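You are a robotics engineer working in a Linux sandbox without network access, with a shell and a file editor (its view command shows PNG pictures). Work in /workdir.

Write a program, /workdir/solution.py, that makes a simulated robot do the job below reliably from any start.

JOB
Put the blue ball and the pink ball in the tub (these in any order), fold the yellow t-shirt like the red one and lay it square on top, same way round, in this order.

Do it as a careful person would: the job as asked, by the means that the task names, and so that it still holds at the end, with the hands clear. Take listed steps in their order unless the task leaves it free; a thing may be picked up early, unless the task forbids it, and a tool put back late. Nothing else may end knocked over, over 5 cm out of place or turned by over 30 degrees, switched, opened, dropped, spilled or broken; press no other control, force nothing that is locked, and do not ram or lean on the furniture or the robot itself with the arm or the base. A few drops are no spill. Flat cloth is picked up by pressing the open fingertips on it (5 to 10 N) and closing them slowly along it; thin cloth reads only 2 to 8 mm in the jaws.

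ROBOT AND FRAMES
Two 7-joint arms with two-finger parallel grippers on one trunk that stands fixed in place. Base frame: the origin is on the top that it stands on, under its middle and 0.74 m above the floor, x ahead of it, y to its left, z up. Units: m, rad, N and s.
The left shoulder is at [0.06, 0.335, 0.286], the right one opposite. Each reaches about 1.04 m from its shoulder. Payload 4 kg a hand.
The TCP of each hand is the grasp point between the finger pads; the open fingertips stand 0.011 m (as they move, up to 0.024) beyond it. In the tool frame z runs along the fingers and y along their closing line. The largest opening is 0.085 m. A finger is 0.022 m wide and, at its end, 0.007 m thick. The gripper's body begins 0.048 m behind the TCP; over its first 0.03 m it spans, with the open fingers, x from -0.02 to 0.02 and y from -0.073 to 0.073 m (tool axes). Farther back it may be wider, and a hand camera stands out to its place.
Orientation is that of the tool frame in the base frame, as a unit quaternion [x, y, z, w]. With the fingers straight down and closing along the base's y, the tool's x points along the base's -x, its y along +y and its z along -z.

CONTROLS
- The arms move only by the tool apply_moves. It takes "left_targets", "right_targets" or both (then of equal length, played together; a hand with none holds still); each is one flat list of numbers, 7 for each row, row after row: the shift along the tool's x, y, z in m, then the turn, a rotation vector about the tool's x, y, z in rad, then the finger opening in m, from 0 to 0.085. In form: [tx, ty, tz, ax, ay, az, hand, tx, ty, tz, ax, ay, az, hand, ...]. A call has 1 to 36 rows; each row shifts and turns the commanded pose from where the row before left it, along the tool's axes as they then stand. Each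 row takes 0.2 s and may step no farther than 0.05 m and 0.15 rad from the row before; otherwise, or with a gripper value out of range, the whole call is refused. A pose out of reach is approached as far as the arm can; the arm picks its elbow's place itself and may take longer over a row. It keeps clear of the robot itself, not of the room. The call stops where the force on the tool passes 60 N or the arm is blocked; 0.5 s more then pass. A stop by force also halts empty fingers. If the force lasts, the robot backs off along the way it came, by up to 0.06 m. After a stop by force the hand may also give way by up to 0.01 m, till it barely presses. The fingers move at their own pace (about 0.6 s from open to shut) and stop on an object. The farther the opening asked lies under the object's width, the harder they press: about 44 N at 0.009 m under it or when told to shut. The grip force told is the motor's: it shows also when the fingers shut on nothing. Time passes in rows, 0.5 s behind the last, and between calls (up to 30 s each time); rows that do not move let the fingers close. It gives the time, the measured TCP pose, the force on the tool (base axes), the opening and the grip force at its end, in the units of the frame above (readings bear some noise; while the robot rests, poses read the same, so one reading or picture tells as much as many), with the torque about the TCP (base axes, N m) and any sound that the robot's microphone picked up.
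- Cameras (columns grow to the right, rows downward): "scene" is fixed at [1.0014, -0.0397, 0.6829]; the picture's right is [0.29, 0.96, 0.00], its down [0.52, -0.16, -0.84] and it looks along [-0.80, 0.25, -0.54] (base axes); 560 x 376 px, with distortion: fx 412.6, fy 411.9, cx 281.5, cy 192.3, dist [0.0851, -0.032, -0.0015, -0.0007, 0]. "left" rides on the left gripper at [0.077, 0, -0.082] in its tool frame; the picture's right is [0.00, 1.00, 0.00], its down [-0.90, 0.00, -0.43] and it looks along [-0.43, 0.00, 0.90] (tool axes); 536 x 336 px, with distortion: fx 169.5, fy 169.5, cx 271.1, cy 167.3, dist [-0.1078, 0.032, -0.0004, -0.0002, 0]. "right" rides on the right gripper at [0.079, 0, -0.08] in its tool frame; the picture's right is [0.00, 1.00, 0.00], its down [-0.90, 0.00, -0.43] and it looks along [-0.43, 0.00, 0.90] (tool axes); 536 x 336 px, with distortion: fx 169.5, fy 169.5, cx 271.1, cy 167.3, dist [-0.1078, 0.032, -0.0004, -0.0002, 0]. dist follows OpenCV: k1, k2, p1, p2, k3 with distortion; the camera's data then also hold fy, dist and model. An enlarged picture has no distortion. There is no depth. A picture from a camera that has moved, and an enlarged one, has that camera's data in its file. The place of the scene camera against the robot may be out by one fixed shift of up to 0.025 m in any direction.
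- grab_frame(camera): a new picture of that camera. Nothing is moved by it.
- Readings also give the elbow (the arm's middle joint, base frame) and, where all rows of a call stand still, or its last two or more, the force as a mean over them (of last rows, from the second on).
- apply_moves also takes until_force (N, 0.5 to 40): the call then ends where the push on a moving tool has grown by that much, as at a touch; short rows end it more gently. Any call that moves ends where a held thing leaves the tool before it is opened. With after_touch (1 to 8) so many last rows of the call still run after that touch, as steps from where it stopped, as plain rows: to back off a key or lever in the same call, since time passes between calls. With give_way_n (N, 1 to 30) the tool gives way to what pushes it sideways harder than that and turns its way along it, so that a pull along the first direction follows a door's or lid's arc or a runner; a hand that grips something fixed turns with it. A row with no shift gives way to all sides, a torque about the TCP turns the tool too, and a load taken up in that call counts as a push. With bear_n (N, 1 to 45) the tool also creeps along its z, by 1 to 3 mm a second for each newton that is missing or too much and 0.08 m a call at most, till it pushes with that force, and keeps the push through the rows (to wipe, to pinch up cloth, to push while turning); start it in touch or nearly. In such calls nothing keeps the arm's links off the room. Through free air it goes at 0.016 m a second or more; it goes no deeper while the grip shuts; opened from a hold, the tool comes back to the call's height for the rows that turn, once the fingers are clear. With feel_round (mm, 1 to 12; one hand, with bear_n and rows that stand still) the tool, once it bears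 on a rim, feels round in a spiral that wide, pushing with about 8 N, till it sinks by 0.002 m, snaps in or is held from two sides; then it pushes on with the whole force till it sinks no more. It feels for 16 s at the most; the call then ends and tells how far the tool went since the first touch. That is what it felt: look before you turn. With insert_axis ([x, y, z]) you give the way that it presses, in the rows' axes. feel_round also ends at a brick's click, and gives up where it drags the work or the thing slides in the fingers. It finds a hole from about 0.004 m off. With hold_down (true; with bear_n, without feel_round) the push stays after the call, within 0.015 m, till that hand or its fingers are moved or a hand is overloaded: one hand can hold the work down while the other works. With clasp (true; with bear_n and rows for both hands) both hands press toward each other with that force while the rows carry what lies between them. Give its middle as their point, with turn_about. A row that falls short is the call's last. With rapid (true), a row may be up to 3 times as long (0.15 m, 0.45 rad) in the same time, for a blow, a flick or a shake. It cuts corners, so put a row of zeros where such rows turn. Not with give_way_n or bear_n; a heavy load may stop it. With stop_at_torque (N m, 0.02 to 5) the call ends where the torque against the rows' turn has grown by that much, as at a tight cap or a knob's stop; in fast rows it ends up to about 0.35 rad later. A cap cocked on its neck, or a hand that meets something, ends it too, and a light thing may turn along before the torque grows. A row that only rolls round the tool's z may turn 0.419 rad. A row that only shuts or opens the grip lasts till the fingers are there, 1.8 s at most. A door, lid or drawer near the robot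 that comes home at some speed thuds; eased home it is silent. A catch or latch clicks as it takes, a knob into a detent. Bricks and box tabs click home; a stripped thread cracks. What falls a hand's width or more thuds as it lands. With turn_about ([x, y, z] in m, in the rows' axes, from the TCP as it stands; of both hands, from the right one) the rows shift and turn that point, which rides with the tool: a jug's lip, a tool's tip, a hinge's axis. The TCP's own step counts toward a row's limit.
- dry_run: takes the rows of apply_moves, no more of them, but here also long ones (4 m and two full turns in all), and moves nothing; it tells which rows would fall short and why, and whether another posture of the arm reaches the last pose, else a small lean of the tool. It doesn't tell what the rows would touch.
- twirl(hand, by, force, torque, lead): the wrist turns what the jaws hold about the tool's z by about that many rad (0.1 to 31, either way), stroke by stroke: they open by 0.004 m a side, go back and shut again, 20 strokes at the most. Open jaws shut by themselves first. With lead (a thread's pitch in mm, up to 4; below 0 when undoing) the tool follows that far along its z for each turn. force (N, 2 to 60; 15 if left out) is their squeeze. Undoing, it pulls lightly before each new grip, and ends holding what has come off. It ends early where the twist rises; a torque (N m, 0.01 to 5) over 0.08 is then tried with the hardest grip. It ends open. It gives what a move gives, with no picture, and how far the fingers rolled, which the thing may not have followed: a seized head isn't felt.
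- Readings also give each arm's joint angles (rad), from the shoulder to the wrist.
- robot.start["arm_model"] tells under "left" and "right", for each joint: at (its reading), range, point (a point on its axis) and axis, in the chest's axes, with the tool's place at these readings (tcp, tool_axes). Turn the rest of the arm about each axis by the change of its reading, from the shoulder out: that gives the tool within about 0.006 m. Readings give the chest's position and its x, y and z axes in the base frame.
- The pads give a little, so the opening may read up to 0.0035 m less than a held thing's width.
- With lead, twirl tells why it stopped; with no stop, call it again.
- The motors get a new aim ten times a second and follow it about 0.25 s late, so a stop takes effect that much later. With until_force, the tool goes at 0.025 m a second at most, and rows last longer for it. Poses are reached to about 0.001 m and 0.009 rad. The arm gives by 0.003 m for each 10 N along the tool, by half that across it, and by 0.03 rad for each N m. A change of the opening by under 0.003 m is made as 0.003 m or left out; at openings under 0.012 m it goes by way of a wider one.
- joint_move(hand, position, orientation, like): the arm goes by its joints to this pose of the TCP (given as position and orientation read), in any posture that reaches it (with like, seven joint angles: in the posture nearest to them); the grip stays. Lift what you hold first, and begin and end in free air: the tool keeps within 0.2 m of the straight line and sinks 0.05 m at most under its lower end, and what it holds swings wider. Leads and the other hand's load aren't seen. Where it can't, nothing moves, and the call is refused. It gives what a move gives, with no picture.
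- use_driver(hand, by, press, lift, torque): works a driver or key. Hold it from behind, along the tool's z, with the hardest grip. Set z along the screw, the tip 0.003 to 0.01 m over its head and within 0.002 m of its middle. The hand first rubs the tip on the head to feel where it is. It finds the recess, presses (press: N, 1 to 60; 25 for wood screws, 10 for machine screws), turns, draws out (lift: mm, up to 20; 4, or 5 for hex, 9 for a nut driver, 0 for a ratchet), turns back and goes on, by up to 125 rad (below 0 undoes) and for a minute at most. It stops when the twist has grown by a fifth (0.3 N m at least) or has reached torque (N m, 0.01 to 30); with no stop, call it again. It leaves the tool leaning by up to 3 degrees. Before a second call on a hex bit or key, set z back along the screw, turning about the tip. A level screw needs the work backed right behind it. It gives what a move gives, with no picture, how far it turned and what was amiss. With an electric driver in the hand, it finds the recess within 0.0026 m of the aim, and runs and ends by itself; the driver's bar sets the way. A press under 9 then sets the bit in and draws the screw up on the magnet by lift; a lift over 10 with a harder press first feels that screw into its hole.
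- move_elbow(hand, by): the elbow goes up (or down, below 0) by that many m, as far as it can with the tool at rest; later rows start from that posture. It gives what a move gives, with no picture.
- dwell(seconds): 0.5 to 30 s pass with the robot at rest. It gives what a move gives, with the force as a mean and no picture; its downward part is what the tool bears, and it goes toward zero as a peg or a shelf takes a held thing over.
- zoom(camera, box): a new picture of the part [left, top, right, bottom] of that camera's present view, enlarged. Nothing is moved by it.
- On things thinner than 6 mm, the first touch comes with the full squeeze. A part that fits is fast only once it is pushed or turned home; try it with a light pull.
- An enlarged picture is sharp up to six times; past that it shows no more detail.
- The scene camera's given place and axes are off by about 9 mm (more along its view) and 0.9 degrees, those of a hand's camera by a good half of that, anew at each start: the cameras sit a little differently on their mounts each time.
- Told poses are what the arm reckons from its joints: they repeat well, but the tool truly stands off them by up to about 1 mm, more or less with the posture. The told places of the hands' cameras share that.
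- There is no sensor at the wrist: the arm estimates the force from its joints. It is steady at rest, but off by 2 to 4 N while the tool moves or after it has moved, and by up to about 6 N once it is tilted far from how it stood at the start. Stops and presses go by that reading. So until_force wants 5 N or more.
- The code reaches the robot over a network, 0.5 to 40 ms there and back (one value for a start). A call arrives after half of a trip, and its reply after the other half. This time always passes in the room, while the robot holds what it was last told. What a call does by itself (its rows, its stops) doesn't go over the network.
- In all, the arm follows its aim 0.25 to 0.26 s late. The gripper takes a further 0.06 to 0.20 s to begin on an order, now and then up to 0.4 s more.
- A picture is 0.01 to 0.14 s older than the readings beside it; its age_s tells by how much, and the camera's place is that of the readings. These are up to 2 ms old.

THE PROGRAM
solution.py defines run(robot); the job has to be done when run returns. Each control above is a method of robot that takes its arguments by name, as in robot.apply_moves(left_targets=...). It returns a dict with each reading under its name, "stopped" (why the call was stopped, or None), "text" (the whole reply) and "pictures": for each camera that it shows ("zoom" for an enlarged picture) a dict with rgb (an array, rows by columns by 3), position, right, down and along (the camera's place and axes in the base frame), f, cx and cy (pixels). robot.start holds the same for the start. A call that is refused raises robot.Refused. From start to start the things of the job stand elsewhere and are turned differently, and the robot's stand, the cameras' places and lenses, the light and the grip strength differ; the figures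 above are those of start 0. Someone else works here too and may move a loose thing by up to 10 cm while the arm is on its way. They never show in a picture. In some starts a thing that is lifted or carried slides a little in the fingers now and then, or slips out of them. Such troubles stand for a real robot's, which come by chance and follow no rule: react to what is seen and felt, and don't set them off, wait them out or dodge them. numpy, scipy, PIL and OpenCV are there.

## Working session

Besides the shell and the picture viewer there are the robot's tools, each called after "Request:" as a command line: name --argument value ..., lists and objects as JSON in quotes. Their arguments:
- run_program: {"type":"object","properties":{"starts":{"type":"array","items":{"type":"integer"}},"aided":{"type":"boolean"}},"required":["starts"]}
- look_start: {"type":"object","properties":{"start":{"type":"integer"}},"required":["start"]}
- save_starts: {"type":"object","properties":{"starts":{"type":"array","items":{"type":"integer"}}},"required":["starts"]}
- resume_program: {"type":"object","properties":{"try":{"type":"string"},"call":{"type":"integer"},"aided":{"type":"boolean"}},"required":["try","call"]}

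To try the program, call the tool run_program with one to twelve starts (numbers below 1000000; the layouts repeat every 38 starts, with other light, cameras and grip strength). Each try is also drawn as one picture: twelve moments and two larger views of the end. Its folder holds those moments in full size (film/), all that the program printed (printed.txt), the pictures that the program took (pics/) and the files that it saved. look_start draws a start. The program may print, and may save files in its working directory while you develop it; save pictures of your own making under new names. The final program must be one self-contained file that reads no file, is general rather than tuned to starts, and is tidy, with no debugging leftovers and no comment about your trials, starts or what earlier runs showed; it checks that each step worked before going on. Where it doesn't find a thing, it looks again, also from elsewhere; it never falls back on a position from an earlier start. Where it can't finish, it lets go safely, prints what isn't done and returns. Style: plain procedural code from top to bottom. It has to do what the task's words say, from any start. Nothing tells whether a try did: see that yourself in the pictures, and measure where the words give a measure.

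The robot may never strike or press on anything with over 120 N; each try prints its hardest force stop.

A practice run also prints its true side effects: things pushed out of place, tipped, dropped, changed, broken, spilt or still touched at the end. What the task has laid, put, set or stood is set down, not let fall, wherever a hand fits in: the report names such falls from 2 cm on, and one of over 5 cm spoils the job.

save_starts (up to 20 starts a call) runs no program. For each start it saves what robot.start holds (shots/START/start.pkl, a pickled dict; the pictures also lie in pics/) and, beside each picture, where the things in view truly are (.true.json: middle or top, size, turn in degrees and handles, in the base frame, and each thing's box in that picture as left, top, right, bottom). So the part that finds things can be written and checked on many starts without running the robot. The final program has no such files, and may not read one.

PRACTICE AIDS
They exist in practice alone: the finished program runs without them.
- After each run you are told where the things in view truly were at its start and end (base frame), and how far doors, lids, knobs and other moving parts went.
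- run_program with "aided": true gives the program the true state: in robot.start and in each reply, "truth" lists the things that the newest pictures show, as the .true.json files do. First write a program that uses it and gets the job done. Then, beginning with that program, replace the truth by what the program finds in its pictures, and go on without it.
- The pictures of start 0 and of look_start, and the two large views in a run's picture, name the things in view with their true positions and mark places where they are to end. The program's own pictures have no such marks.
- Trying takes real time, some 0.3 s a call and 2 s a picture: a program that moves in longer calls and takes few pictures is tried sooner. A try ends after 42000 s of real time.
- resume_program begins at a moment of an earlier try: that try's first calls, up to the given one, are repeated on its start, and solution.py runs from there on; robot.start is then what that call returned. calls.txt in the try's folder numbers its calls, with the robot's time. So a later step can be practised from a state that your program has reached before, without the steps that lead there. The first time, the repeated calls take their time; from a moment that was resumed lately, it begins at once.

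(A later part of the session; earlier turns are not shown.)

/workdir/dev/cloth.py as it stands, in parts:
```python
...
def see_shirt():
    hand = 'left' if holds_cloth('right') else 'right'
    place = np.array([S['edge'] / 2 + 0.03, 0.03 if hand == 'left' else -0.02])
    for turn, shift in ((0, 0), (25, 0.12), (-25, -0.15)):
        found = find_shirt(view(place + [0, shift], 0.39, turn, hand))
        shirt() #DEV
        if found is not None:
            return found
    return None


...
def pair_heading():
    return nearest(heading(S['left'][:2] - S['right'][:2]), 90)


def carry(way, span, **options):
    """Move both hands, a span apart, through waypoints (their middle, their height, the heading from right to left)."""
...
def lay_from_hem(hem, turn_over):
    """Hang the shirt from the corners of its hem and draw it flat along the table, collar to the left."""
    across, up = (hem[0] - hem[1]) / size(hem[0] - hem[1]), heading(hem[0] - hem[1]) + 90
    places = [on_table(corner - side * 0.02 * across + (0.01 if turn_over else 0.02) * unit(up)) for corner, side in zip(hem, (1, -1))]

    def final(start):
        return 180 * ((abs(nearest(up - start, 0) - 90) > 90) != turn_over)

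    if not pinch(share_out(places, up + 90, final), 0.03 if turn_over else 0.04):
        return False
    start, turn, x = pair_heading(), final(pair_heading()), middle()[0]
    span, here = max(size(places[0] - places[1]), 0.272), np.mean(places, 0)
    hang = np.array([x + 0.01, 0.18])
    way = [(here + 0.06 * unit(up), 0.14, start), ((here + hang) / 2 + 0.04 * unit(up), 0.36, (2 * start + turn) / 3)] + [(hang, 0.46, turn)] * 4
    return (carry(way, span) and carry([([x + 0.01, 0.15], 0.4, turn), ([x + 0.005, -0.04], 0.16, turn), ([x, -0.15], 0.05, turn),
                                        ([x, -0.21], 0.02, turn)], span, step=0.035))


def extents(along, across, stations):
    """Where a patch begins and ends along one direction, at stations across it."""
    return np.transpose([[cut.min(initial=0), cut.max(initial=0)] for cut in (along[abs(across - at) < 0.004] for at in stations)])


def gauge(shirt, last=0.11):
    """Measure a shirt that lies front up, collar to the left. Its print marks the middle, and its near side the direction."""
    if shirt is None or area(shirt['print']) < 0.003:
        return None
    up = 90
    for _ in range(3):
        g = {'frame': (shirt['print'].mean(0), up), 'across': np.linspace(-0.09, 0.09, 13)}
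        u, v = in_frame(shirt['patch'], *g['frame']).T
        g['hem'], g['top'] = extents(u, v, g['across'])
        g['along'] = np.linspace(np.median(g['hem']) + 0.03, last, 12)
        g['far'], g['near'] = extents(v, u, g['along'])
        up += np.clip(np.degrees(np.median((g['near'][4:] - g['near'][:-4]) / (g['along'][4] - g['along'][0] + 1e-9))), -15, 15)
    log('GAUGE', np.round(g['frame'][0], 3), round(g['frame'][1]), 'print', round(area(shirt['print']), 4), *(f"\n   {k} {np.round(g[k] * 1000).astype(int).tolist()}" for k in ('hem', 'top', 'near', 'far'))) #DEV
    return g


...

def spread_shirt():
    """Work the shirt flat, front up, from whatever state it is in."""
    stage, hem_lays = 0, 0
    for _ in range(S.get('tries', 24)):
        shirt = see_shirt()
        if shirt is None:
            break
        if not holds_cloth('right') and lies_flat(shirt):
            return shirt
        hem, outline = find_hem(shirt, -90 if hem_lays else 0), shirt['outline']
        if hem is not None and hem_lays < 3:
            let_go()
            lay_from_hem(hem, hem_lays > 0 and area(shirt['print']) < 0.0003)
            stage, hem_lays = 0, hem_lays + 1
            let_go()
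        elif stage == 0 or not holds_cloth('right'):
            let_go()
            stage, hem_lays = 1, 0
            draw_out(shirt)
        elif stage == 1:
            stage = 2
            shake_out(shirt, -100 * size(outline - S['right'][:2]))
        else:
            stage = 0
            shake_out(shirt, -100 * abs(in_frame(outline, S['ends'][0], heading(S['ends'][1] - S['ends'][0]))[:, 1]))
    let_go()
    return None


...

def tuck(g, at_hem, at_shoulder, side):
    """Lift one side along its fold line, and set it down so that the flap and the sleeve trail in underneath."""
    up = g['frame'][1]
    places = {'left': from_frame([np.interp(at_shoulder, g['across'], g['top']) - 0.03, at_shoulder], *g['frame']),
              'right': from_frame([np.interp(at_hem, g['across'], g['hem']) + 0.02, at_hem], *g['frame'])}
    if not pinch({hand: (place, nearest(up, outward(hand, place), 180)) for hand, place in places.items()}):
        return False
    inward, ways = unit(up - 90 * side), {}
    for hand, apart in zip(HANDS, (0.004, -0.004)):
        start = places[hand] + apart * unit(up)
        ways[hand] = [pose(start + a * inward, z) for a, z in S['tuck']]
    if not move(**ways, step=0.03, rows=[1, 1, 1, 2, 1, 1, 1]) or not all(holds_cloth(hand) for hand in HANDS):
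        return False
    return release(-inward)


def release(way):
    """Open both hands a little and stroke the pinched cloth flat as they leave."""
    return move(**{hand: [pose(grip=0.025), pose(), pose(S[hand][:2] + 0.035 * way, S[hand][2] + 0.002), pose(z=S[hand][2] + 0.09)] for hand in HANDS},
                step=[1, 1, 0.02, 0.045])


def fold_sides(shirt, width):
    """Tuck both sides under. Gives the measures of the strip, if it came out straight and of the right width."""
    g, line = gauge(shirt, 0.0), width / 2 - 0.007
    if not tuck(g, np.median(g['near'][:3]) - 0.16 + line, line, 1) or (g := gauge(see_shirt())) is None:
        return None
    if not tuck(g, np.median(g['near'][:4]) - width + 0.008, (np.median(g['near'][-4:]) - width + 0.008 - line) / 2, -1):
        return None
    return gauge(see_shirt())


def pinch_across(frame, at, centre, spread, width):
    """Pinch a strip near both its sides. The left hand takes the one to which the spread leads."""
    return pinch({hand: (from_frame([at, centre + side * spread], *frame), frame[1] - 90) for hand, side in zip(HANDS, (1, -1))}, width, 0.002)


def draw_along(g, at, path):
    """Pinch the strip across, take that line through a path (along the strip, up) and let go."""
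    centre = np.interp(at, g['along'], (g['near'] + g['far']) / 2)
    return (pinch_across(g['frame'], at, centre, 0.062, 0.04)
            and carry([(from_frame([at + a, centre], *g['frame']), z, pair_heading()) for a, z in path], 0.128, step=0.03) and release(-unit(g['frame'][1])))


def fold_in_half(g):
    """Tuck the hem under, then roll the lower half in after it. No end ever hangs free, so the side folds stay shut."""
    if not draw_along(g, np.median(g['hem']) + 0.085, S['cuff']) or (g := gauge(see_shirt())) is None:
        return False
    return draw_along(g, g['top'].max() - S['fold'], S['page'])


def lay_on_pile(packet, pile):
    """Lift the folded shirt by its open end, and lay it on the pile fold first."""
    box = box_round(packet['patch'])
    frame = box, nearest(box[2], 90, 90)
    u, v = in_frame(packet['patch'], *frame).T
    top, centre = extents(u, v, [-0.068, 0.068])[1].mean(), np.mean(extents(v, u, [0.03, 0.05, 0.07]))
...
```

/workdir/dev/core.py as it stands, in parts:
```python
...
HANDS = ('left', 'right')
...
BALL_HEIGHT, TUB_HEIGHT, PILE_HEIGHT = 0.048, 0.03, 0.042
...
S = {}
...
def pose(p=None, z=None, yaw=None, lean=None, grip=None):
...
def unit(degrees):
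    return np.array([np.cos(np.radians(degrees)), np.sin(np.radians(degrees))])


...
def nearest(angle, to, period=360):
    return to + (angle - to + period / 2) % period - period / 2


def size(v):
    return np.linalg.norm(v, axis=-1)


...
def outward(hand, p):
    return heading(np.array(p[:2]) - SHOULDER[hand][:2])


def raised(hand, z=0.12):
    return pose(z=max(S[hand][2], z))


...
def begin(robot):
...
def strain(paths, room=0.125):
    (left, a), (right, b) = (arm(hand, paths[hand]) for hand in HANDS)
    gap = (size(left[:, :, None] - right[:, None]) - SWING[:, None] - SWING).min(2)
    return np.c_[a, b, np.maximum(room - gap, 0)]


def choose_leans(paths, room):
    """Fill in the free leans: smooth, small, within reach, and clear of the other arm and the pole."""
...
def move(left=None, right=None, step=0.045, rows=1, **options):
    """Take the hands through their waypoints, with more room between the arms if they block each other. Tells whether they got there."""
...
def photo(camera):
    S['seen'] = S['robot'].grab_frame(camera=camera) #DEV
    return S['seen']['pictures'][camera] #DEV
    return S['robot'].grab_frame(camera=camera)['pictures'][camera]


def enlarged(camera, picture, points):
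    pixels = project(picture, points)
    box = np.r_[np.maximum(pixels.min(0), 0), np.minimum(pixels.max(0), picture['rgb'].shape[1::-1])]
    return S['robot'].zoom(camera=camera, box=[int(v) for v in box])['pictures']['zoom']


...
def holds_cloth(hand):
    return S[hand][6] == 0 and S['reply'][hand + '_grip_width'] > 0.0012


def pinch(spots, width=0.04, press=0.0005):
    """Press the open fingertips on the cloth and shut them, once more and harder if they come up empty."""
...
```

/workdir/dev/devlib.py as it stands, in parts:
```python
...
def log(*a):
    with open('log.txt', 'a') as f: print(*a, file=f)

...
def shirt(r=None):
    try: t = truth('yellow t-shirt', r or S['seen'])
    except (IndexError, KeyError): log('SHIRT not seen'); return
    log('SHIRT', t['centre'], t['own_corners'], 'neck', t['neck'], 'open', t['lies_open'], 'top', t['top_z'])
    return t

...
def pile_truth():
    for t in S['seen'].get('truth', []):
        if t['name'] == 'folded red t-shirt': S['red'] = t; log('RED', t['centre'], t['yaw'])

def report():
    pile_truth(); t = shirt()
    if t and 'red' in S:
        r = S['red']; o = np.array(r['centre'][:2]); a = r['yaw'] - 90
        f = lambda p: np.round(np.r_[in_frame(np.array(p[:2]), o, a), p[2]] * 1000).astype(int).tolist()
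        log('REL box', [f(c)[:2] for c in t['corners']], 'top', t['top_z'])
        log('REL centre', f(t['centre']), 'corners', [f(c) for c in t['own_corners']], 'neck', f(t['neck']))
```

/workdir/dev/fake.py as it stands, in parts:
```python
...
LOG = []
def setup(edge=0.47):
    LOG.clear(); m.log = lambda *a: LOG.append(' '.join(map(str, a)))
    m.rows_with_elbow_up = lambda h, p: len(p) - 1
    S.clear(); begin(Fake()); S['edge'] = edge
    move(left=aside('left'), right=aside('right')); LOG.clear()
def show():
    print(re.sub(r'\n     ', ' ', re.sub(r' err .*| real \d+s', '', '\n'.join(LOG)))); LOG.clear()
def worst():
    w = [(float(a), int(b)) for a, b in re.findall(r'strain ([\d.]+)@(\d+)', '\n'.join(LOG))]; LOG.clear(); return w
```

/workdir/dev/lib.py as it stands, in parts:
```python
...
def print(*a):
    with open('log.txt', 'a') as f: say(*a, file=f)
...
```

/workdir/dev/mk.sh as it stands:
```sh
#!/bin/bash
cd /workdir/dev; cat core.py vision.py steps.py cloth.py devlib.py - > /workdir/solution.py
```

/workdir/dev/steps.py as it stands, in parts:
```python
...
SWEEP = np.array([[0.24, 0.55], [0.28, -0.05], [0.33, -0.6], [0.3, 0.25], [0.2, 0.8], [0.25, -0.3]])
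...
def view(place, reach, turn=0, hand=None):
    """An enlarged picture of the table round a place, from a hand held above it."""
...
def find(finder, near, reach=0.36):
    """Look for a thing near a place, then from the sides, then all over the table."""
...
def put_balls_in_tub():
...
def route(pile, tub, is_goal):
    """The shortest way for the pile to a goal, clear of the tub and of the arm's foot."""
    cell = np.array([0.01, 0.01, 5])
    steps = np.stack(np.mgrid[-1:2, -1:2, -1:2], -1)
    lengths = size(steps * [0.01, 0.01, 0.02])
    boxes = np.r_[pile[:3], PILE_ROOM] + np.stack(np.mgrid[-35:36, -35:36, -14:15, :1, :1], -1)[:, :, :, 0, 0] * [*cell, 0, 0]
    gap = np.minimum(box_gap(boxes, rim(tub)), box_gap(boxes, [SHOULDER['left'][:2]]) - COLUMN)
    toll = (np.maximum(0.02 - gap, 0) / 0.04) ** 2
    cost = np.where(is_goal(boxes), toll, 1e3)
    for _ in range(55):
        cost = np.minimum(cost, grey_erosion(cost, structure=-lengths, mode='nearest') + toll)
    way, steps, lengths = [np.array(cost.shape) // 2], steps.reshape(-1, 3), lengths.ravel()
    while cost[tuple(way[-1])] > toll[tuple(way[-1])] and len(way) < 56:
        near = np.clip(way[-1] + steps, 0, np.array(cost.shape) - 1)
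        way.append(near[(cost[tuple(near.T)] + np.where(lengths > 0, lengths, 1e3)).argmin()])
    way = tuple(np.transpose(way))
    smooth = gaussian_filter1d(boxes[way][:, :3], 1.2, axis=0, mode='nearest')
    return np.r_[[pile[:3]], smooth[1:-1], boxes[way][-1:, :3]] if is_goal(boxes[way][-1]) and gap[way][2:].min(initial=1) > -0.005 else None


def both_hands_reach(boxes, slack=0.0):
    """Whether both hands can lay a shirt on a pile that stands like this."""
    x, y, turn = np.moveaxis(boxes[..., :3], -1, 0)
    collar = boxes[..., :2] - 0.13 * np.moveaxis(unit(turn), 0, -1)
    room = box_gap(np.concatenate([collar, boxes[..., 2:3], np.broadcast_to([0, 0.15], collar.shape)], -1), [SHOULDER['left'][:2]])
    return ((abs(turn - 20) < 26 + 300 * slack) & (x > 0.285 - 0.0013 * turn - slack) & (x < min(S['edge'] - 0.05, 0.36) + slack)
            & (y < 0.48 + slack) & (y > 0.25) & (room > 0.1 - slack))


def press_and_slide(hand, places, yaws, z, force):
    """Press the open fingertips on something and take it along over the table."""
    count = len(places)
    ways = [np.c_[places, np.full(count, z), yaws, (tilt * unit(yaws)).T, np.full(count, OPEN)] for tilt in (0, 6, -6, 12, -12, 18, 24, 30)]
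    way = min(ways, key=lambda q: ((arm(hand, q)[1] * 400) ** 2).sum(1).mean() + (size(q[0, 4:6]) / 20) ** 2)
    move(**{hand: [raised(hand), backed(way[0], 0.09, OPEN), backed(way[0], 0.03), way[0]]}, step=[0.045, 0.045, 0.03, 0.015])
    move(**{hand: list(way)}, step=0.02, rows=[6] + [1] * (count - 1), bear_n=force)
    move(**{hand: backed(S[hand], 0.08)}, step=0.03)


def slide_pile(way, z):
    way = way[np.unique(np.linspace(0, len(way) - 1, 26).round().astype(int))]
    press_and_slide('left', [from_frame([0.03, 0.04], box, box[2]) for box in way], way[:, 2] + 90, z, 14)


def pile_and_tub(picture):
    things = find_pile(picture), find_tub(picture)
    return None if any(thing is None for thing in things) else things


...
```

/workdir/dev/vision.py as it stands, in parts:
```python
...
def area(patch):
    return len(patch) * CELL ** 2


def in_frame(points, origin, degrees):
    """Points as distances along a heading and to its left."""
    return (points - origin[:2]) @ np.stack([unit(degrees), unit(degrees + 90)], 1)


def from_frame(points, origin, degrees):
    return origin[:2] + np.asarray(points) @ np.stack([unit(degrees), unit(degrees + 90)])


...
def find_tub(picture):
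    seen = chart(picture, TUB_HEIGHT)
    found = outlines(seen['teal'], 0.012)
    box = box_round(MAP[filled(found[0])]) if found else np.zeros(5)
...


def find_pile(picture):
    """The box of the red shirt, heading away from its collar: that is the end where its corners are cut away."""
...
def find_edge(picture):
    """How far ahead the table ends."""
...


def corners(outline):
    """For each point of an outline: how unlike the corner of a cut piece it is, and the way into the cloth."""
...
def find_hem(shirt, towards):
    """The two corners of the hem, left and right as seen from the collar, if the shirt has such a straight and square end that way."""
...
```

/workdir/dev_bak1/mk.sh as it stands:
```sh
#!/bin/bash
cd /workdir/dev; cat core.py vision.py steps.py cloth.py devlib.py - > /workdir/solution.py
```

View /workdir/view/a.png

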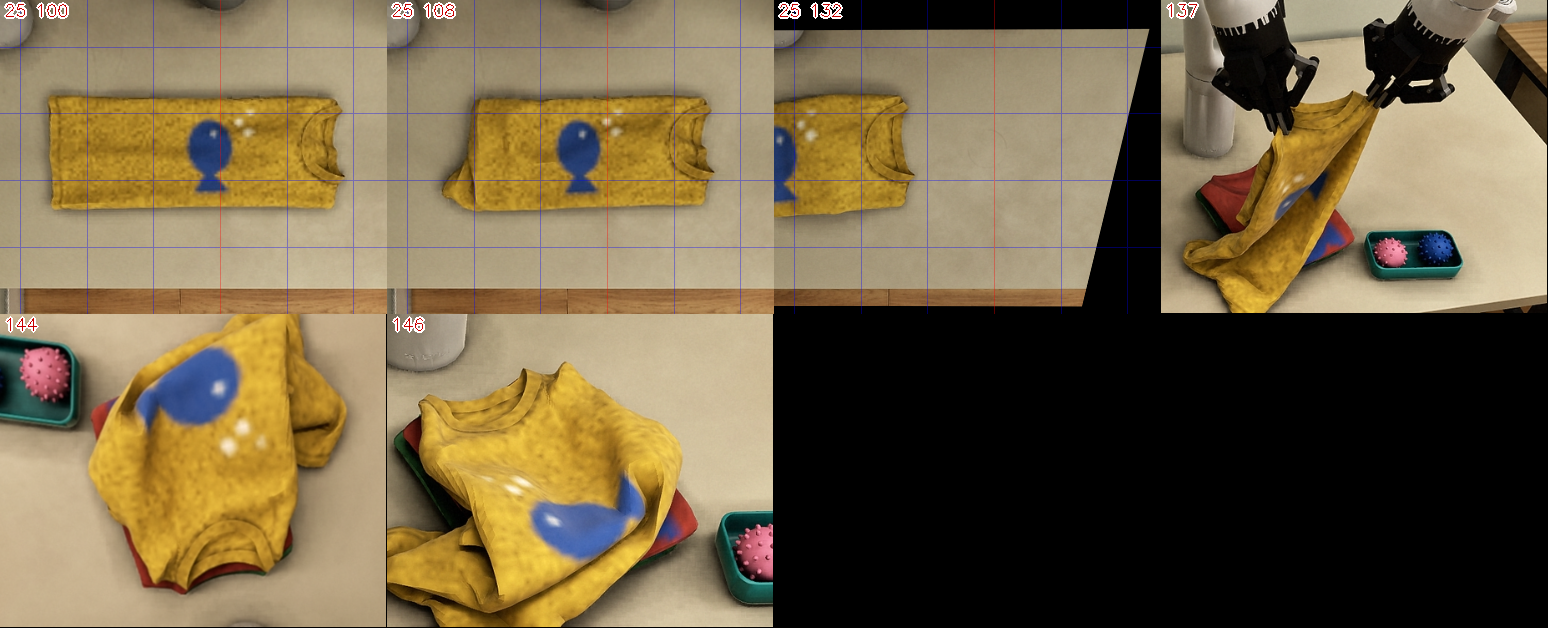

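```bash
cd /workdir/dev; cp cloth.py /workdir/dev_bak1/cloth_B.py; python3 - <<'E'
s=open('cloth.py').read()
s=s.replace("draw it flat along the table, collar to the left.","draw it flat along the table, collar to the right.")
s=s.replace("return 180 * ((abs(nearest(up - start, 0) - 90) > 90) != turn_over)","return 180 * ((nearest(up - start, 0) > 0) != turn_over)")
s=s.replace("hang = np.array([x + 0.01, 0.18])","hang = np.array([x + 0.01, -0.18])")
s=s.replace("""[([x + 0.01, 0.15], 0.4, turn), ([x + 0.005, -0.04], 0.16, turn), ([x, -0.15], 0.05, turn),
                                        ([x, -0.21], 0.02, turn)]""","""[([x + 0.01, -0.15], 0.4, turn), ([x + 0.005, 0.04], 0.16, turn), ([x, 0.15], 0.05, turn),
                                        ([x, 0.21], 0.02, turn)]""")
s=s.replace("find_hem(shirt, -90 if hem_lays else 0)","find_hem(shirt, 90 if hem_lays else 0)")
s=s.replace("0.03 if hand == 'left' else -0.02])","0.03 if hand == 'left' else 0])")
a=s.index('def gauge('); b=s.index('def spread_shirt')
s=s[:a]+'''def gauge(shirt, first=-0.11):
    """Measure a shirt that lies front up, collar to the right. Its print marks the middle, and its near side the way to the hem."""
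    if shirt is None or area(shirt['print']) < 0.003:
        return None
    way = 90
    for _ in range(3):
        g = {'frame': (shirt['print'].mean(0), way), 'across': np.linspace(-0.09, 0.09, 13)}
        u, v = in_frame(shirt['patch'], *g['frame']).T
        g['top'], g['hem'] = extents(u, v, g['across'])
        g['along'] = np.linspace(first, np.median(g['hem']) - 0.03, 12)
        g['far'], g['near'] = extents(v, u, g['along'])
        way += np.clip(np.degrees(np.median((g['near'][4:] - g['near'][:-4]) / (g['along'][4] - g['along'][0] + 1e-9))), -15, 15)
    log('GAUGE', np.round(g['frame'][0], 3), round(g['frame'][1]), 'print', round(area(shirt['print']), 4), *(f"{k} {' '.join(map(str, abs(np.round(g[k][::2] * 1000).astype(int))))} |" for k in ('hem', 'top', 'near', 'far'))) #DEV
    return g


def lies_flat(shirt):
    """Whether the shirt lies open and front up, with its collar to the right."""
    g = gauge(shirt, 0.0)
    if g is None:
        return False
    overhang = from_frame(np.c_[g['along'], g['far']], *g['frame'])[:, 0] > S['edge'] - 0.012
    return (abs(g['frame'][1] - 90) < 15 and g['frame'][0][0] < S['edge'] - 0.09 and (g['hem'] > 0.18).all() and (g['top'] < -0.125).all()
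            and (g['near'] > 0.13).all() and (overhang | (g['far'] < -0.13)).all())


'''+s[b:]
a=s.index('def tuck(')
s=s[:a]+'''def release(way):
    """Open both hands a little and stroke the pinched cloth flat as they leave."""
    return move(**{hand: [pose(grip=0.025), pose(), pose(S[hand][:2] + 0.035 * way, S[hand][2] + 0.002), pose(z=S[hand][2] + 0.09)] for hand in HANDS},
                step=[1, 1, 0.02, 0.045])


def tuck(g, at_hem, at_shoulder, side):
    """Lift one side along its fold line, and set it down so that the flap and the sleeve trail in underneath."""
    way = g['frame'][1]
    places = {'left': from_frame([np.interp(at_hem, g['across'], g['hem']) - 0.02, at_hem], *g['frame']),
              'right': from_frame([np.interp(at_shoulder, g['across'], g['top']) + 0.03, at_shoulder], *g['frame'])}
    if not pinch({hand: (place, nearest(way, outward(hand, place), 180)) for hand, place in places.items()}):
        return False
    inward = unit(way - 90 * side)
    ways = {hand: [pose(places[hand] + apart * unit(way) + a * inward, z) for a, z in S['tuck']] for hand, apart in zip(HANDS, (0.004, -0.004))}
    return move(**ways, step=0.03, rows=[1, 1, 1, 2, 1, 1, 1]) and all(holds_cloth(hand) for hand in HANDS) and release(-inward)


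def fold_sides(shirt, width):
    """Tuck both sides under. Gives the measures of the strip, if it came out straight and of the right width."""
    g, line = gauge(shirt, 0.0), width / 2 - 0.007
    if not tuck(g, np.median(g['near'][-3:]) - 0.16 + line, line, 1) or (g := gauge(see_shirt())) is None:
        return None
    if not tuck(g, np.median(g['near'][-4:]) - width + 0.008, (np.median(g['near'][:4]) - width + 0.008 - line) / 2, -1):
        return None
    return gauge(see_shirt())


def pinch_strip(g, at, spread):
    """Pinch the strip near both its sides; the left hand takes the side to which the spread leads. Gives the place between the hands."""
    centre = np.interp(at, g['along'], (g['near'] + g['far']) / 2)
    spots = {hand: (from_frame([at, centre + side * spread], *g['frame']), g['frame'][1] - 90) for hand, side in zip(HANDS, (1, -1))}
    return from_frame([at, centre], *g['frame']) if pinch(spots, 0.04, 0.002) else None


def make_room(g):
    """Draw the strip away by its shoulders, to make room for the pile at its hem."""
    here = pinch_strip(g, np.interp([-0.06, 0.06], g['across'], g['top']).mean() + 0.03, 0.06)
    end = [S['station'][0], S['station'][1] - 0.55]
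    return here is not None and carry([(here - [0, 0.03], 0.04, 180), (np.add(end, [0, 0.03]), 0.04, 180), (end, 0.014, 180)], 0.124, step=0.03) and release(unit(-90))


def fold_onto_pile(g, pile):
    """Draw the middle of the strip over the pile. The pile stops the hem, so the lower half turns over like a page, and the upper half follows."""
    here = pinch_strip(g, g['top'].min() + S['fold'], S.get('sp', 0.062))
    if here is None:
        return False
    start, along = pair_heading(), unit(pile[2])
    turn = nearest(pile[2] + 90, start, 180)
    way = [(here + a * unit(g['frame'][1]), z, start) for a, z in S['page'][:2]] + [(pile[:2] + a * along, z, turn) for a, z in S['page'][2:]]
    return carry(way, 0.128, step=0.03) and release(along)
'''
open('cloth.py','w').write(s)

s=open('steps.py').read()
a=s.index('def both_hands_reach'); b=s.index('def press_and_slide')
s=s[:a]+s[b:]
a=s.index('def pile_and_tub')
s=s[:a]+'''def turn_pile(pile, to):
    """Turn the pile on the spot, with a fingertip against each of two opposite corners."""
    turns, way, choices = np.linspace(pile[2], to, 12), np.sign(to - pile[2]), []
    for normal, out, off in ((0, 0.115, 0.062), (90, 0.098, 0.075)):
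        for flip in (0, 180):
            paths = {}
            for hand, side in zip(HANDS, (0, 180)):
                normals = turns + normal + flip + side
                places = np.array([from_frame([out + 0.008, way * off], pile, n) for n in normals])
                yaws = normals + nearest(normals[6], outward(hand, places[6]), 180) - normals[6]
                paths[hand] = np.c_[places, np.full(12, 0.008), yaws, np.zeros((12, 3)), np.ones(12), normals]
            choose_leans(paths, 0.125)
            choices.append((((strain(paths) * 400) ** 2).sum(1).mean() + sum((size(q[:, 4:6]) ** 2).mean() for q in paths.values()) / 20 ** 2, paths))
    log('TURN', [round(c[0], 1) for c in choices]) #DEV
    ways = {}
    for hand, q in min(choices, key=lambda choice: choice[0])[1].items():
        clear = [q[i, :7] + np.r_[0.025 * unit(q[i, 8]), np.zeros(5)] for i in (0, -1)]
        ways[hand] = [raised(hand), pose(clear[0][:2], 0.14, q[0, 3], grip=0), clear[0], *q[:, :7], clear[1], pose(z=0.14)]
    return move(**ways, step=[0.045, 0.045, 0.035] + [0.015] * 13 + [0.045])


def pile_and_tub(picture):
    things = find_pile(picture), find_tub(picture)
    return None if any(thing is None for thing in things) else things


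def bring_pile(station):
    """Slide the pile to where both hands reach it, and turn it as asked."""
    near = SWEEP[0]
    for _ in range(6):
        found = find(pile_and_tub, near, 0.42)
        if found is None:
            return False
        S['pile'], S['tub'] = found
        S.setdefault('home', S['pile'])
        log('PILE', np.round(S['pile'], 3)) #DEV
        if size(S['pile'][:2] - station[:2]) > 0.035:
            way = route(S['pile'], S['tub'], lambda boxes: size(boxes[..., :2] - station[:2]) < 0.008)
            if way is None:
                return False
            slide_pile(way, PILE_HEIGHT - 0.005)
        elif abs(S['pile'][2] - station[2]) > 8:
            turn_pile(S['pile'], station[2])
        else:
            return True
        near = station[:2] + [0, 0.15]
    return False
'''
s=s.replace("np.mgrid[-35:36, -35:36, -14:15, :1, :1]","np.mgrid[-30:31, -48:49, -10:11, :1, :1]").replace("for _ in range(55):","for _ in range(65):").replace("len(way) < 56","len(way) < 66")
open('steps.py','w').write(s)
E
cat > /tmp/body.py <<'E'
S0 = dict(tries=6, tuck=[(0.03, 0.06), (0.09, 0.125), (0.15, 0.14), (0.15, 0.14), (0.07, 0.052), (0.015, 0.022), (0.005, 0.012)], fold=0.222,
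          page=[(0.02, 0.07), (0.09, 0.11), (-0.11, 0.125), (0.0, 0.12), (0.06, 0.09), (0.09, 0.062)], station=np.array([0.28, 0.26, 90]))
def run(robot):
    begin(robot); S.update(S0)
    if robot.start['time'] < 1:
        print('balls', put_balls_in_tub())
        S['edge'] = find_edge(S['wide'])
    else: S['edge'] = 0.47
    s = spread_shirt()
    if s is None: return
    g = fold_sides(s, 0.172)
    if g is None: return
    print(make_room(g))
    if not bring_pile(S['station']): return
    pile_truth()
    g = gauge(see_shirt())
    print(fold_onto_pile(g, S['pile']))
    view(S['pile'], 0.24); report()
    enlarged('scene', photo('scene'), [[*S['pile'][:2] + d, z] for d in (-0.15, 0.15) for z in (0, 0.1)])
    turn_pile(S['pile'], S['home'][2])
    view(S['pile'], 0.24); report()
    S['pile'][:3] = [*S['red']['centre'][:2], S['red']['yaw'] - 90]
    slide_pile(route(S['pile'], S['tub'], lambda b: size((b[..., :3] - S['home'][:3]) * [1, 1, 0.002]) < 0.012), PILE_HEIGHT + 0.012)
    view(S['home'], 0.24); report()
E
./mk.sh < /tmp/body.py; cat > /tmp/f.py <<'E'
import sys,glob,time; sys.path.insert(0,'/workdir/dev')
from fake import *
setup(); S.update(S0); view([0.26,-0.02],0.39); LOG.clear()
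lay_from_hem(np.array([[0.398, 0.142], [0.424, -0.158]]),0); show()
def G(x,y,w=0.085): return {'frame':(np.array([x,y]),90),'across':np.linspace(-0.09,0.09,13),'top':np.full(13,-0.19),'hem':np.full(13,0.235),'along':np.linspace(-0.11,0.2,12),'near':np.full(12,w),'far':np.full(12,-w)}
setup(); S.update(S0); view([0.26,0],0.39); LOG.clear(); tuck(G(0.28,0.02),0.08,0.08,1); view([0.26,0],0.39); tuck(G(0.27,0.02),-0.08,-0.08,-1); view([0.26,0],0.39); print(worst())
make_room(G(0.27,0.02)); show()
for sp in (0.062,-0.062):
    setup(); S.update(S0); S['sp']=sp; view([0.26,0],0.39); LOG.clear(); fold_onto_pile(G(0.28,-0.13),np.array([0.28,0.26,90])); show()
for a,b in ((10,90),(90,10),(-30,90),(90,-30)):
    setup(); S.update(S0); view([0.28,0.4],0.39); LOG.clear(); t=time.time(); turn_pile(np.array([0.28,0.26,a]),b); print(a,b,round(time.time()-t,1)); show()
E
python3 /tmp/f.py
```

```text
[t=15.1 n=25 strain 0.000@0]  L [0.38, 0.12, 0.0] yaw -85 lean [0.0, -0.0] R [0.402, -0.14, 0.0] yaw -85 lean [0.0, -0.0]
[t=20.6 n=25 strain 0.000@34]  L [0.154, -0.18, 0.46] yaw 0 lean [0.0, -14.0] R [0.426, -0.18, 0.46] yaw 0 lean [5.0, 8.0]
[t=24.7 n=18 strain 0.000@0]  L [0.144, 0.21, 0.02] yaw 0 lean [-23.0, 8.0] R [0.416, 0.21, 0.02] yaw 0 lean [-5.0, 17.0]
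[(0.0, 0), (0.0, 0), (0.0, 0), (0.0, 0), (0.0, 0), (0.0, 0), (0.0, 0), (0.0, 0)]
[t=45.1 n=22 strain 0.000@37]  L [0.21, -0.14, 0.003] yaw 0 lean [20.0, 0.0] R [0.33, -0.14, 0.003] yaw 0 lean [-20.0, -0.0]
[t=47.2 n=8 strain 0.000@37]  L [0.218, -0.29, 0.014] yaw 0 lean [18.0, -17.0] R [0.342, -0.29, 0.014] yaw 0 lean [-16.0, 2.0]
[t=48.9 n=6 strain 0.000@33]  L [0.218, -0.325, 0.104] yaw 0 lean [15.0, -25.0] R [0.342, -0.325, 0.104] yaw 0 lean [-17.0, 4.0]
[t=14.3 n=21 strain 0.000@37]  L [0.218, -0.098, 0.004] yaw 0 lean [25.0, 0.0] R [0.342, -0.098, 0.001] yaw 0 lean [-10.0, -0.0]
[t=19.8 n=25 strain 0.003@37]  L [0.216, 0.35, 0.062] yaw 0 lean [-18.0, 3.0] R [0.344, 0.35, 0.062] yaw 0 lean [-52.0, 53.0]
[t=21.5 n=6 strain 0.003@37]  L [0.216, 0.385, 0.152] yaw 0 lean [-14.0, -6.0] R [0.344, 0.385, 0.152] yaw 0 lean [-41.0, 48.0]
[t=14.1 n=20 strain 0.001@17]  L [0.342, -0.098, 0.003] yaw 15 lean [-19.0, -5.0] R [0.218, -0.098, 0.002] yaw -30 lean [13.0, -7.0]
[t=18.8 n=21 strain 0.000@36]  L [0.344, 0.35, 0.062] yaw 15 lean [-17.0, -14.0] R [0.216, 0.35, 0.062] yaw -30 lean [-3.0, 20.0]
[t=20.5 n=6 strain 0.000@36]  L [0.344, 0.385, 0.152] yaw 15 lean [-14.0, -15.0] R [0.216, 0.385, 0.152] yaw -30 lean [-7.0, 23.0]
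10 90 1.9
TURN [np.float64(0.4), np.float64(171.7), np.float64(3.6), np.float64(20.4)]
[t=15.9 n=36 strain 0.005@9]  L [0.286, 0.398, 0.008] yaw 61 lean [-12.0, -4.0] R [0.274, 0.122, 0.008] yaw 61 lean [0.0, 0.0]
[t=19.0 n=13 strain 0.000@0]  L [0.218, 0.408, 0.14] yaw 90 lean [-16.0, -5.0] R [0.342, 0.112, 0.14] yaw 90 lean [0.0, 0.0]
90 10 1.4
TURN [np.float64(0.4), np.float64(7.8), np.float64(0.8), np.float64(29.1)]
[t=15.9 n=36 strain 0.005@9]  L [0.417, 0.272, 0.008] yaw 32 lean [-1.0, -3.0] R [0.143, 0.248, 0.008] yaw 32 lean [-7.0, 12.0]
[t=18.8 n=12 strain 0.017@21]  L [0.437, 0.225, 0.14] yaw 10 lean [-1.0, -4.0] R [0.123, 0.295, 0.14] yaw 10 lean [-22.0, 24.0]
-30 90 1.4
TURN [np.float64(0.5), np.float64(387.4), np.float64(3.0), np.float64(4.3)]
[t=15.9 n=36 strain 0.023@21]  L [0.366, 0.367, 0.008] yaw 25 lean [-9.0, -6.0] R [0.194, 0.153, 0.008] yaw 25 lean [-1.0, 7.0]
[t=19.8 n=17 strain 0.000@0]  L [0.218, 0.408, 0.14] yaw 90 lean [-16.0, -6.0] R [0.342, 0.112, 0.14] yaw 90 lean [-1.0, 5.0]
90 -30 1.4
TURN [np.float64(1.1), np.float64(4.8), np.float64(0.9), np.float64(212.5)]
[t=15.9 n=36 strain 0.025@0]  L [0.162, 0.335, 0.008] yaw 0 lean [-29.0, -2.0] R [0.398, 0.185, 0.008] yaw 180 lean [-0.0, 0.0]
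[t=22.0 n=28 strain 0.013@0]  L [0.41, 0.336, 0.14] yaw -120 lean [-10.0, -3.0] R [0.15, 0.184, 0.14] yaw 60 lean [-0.0, 1.0]
```

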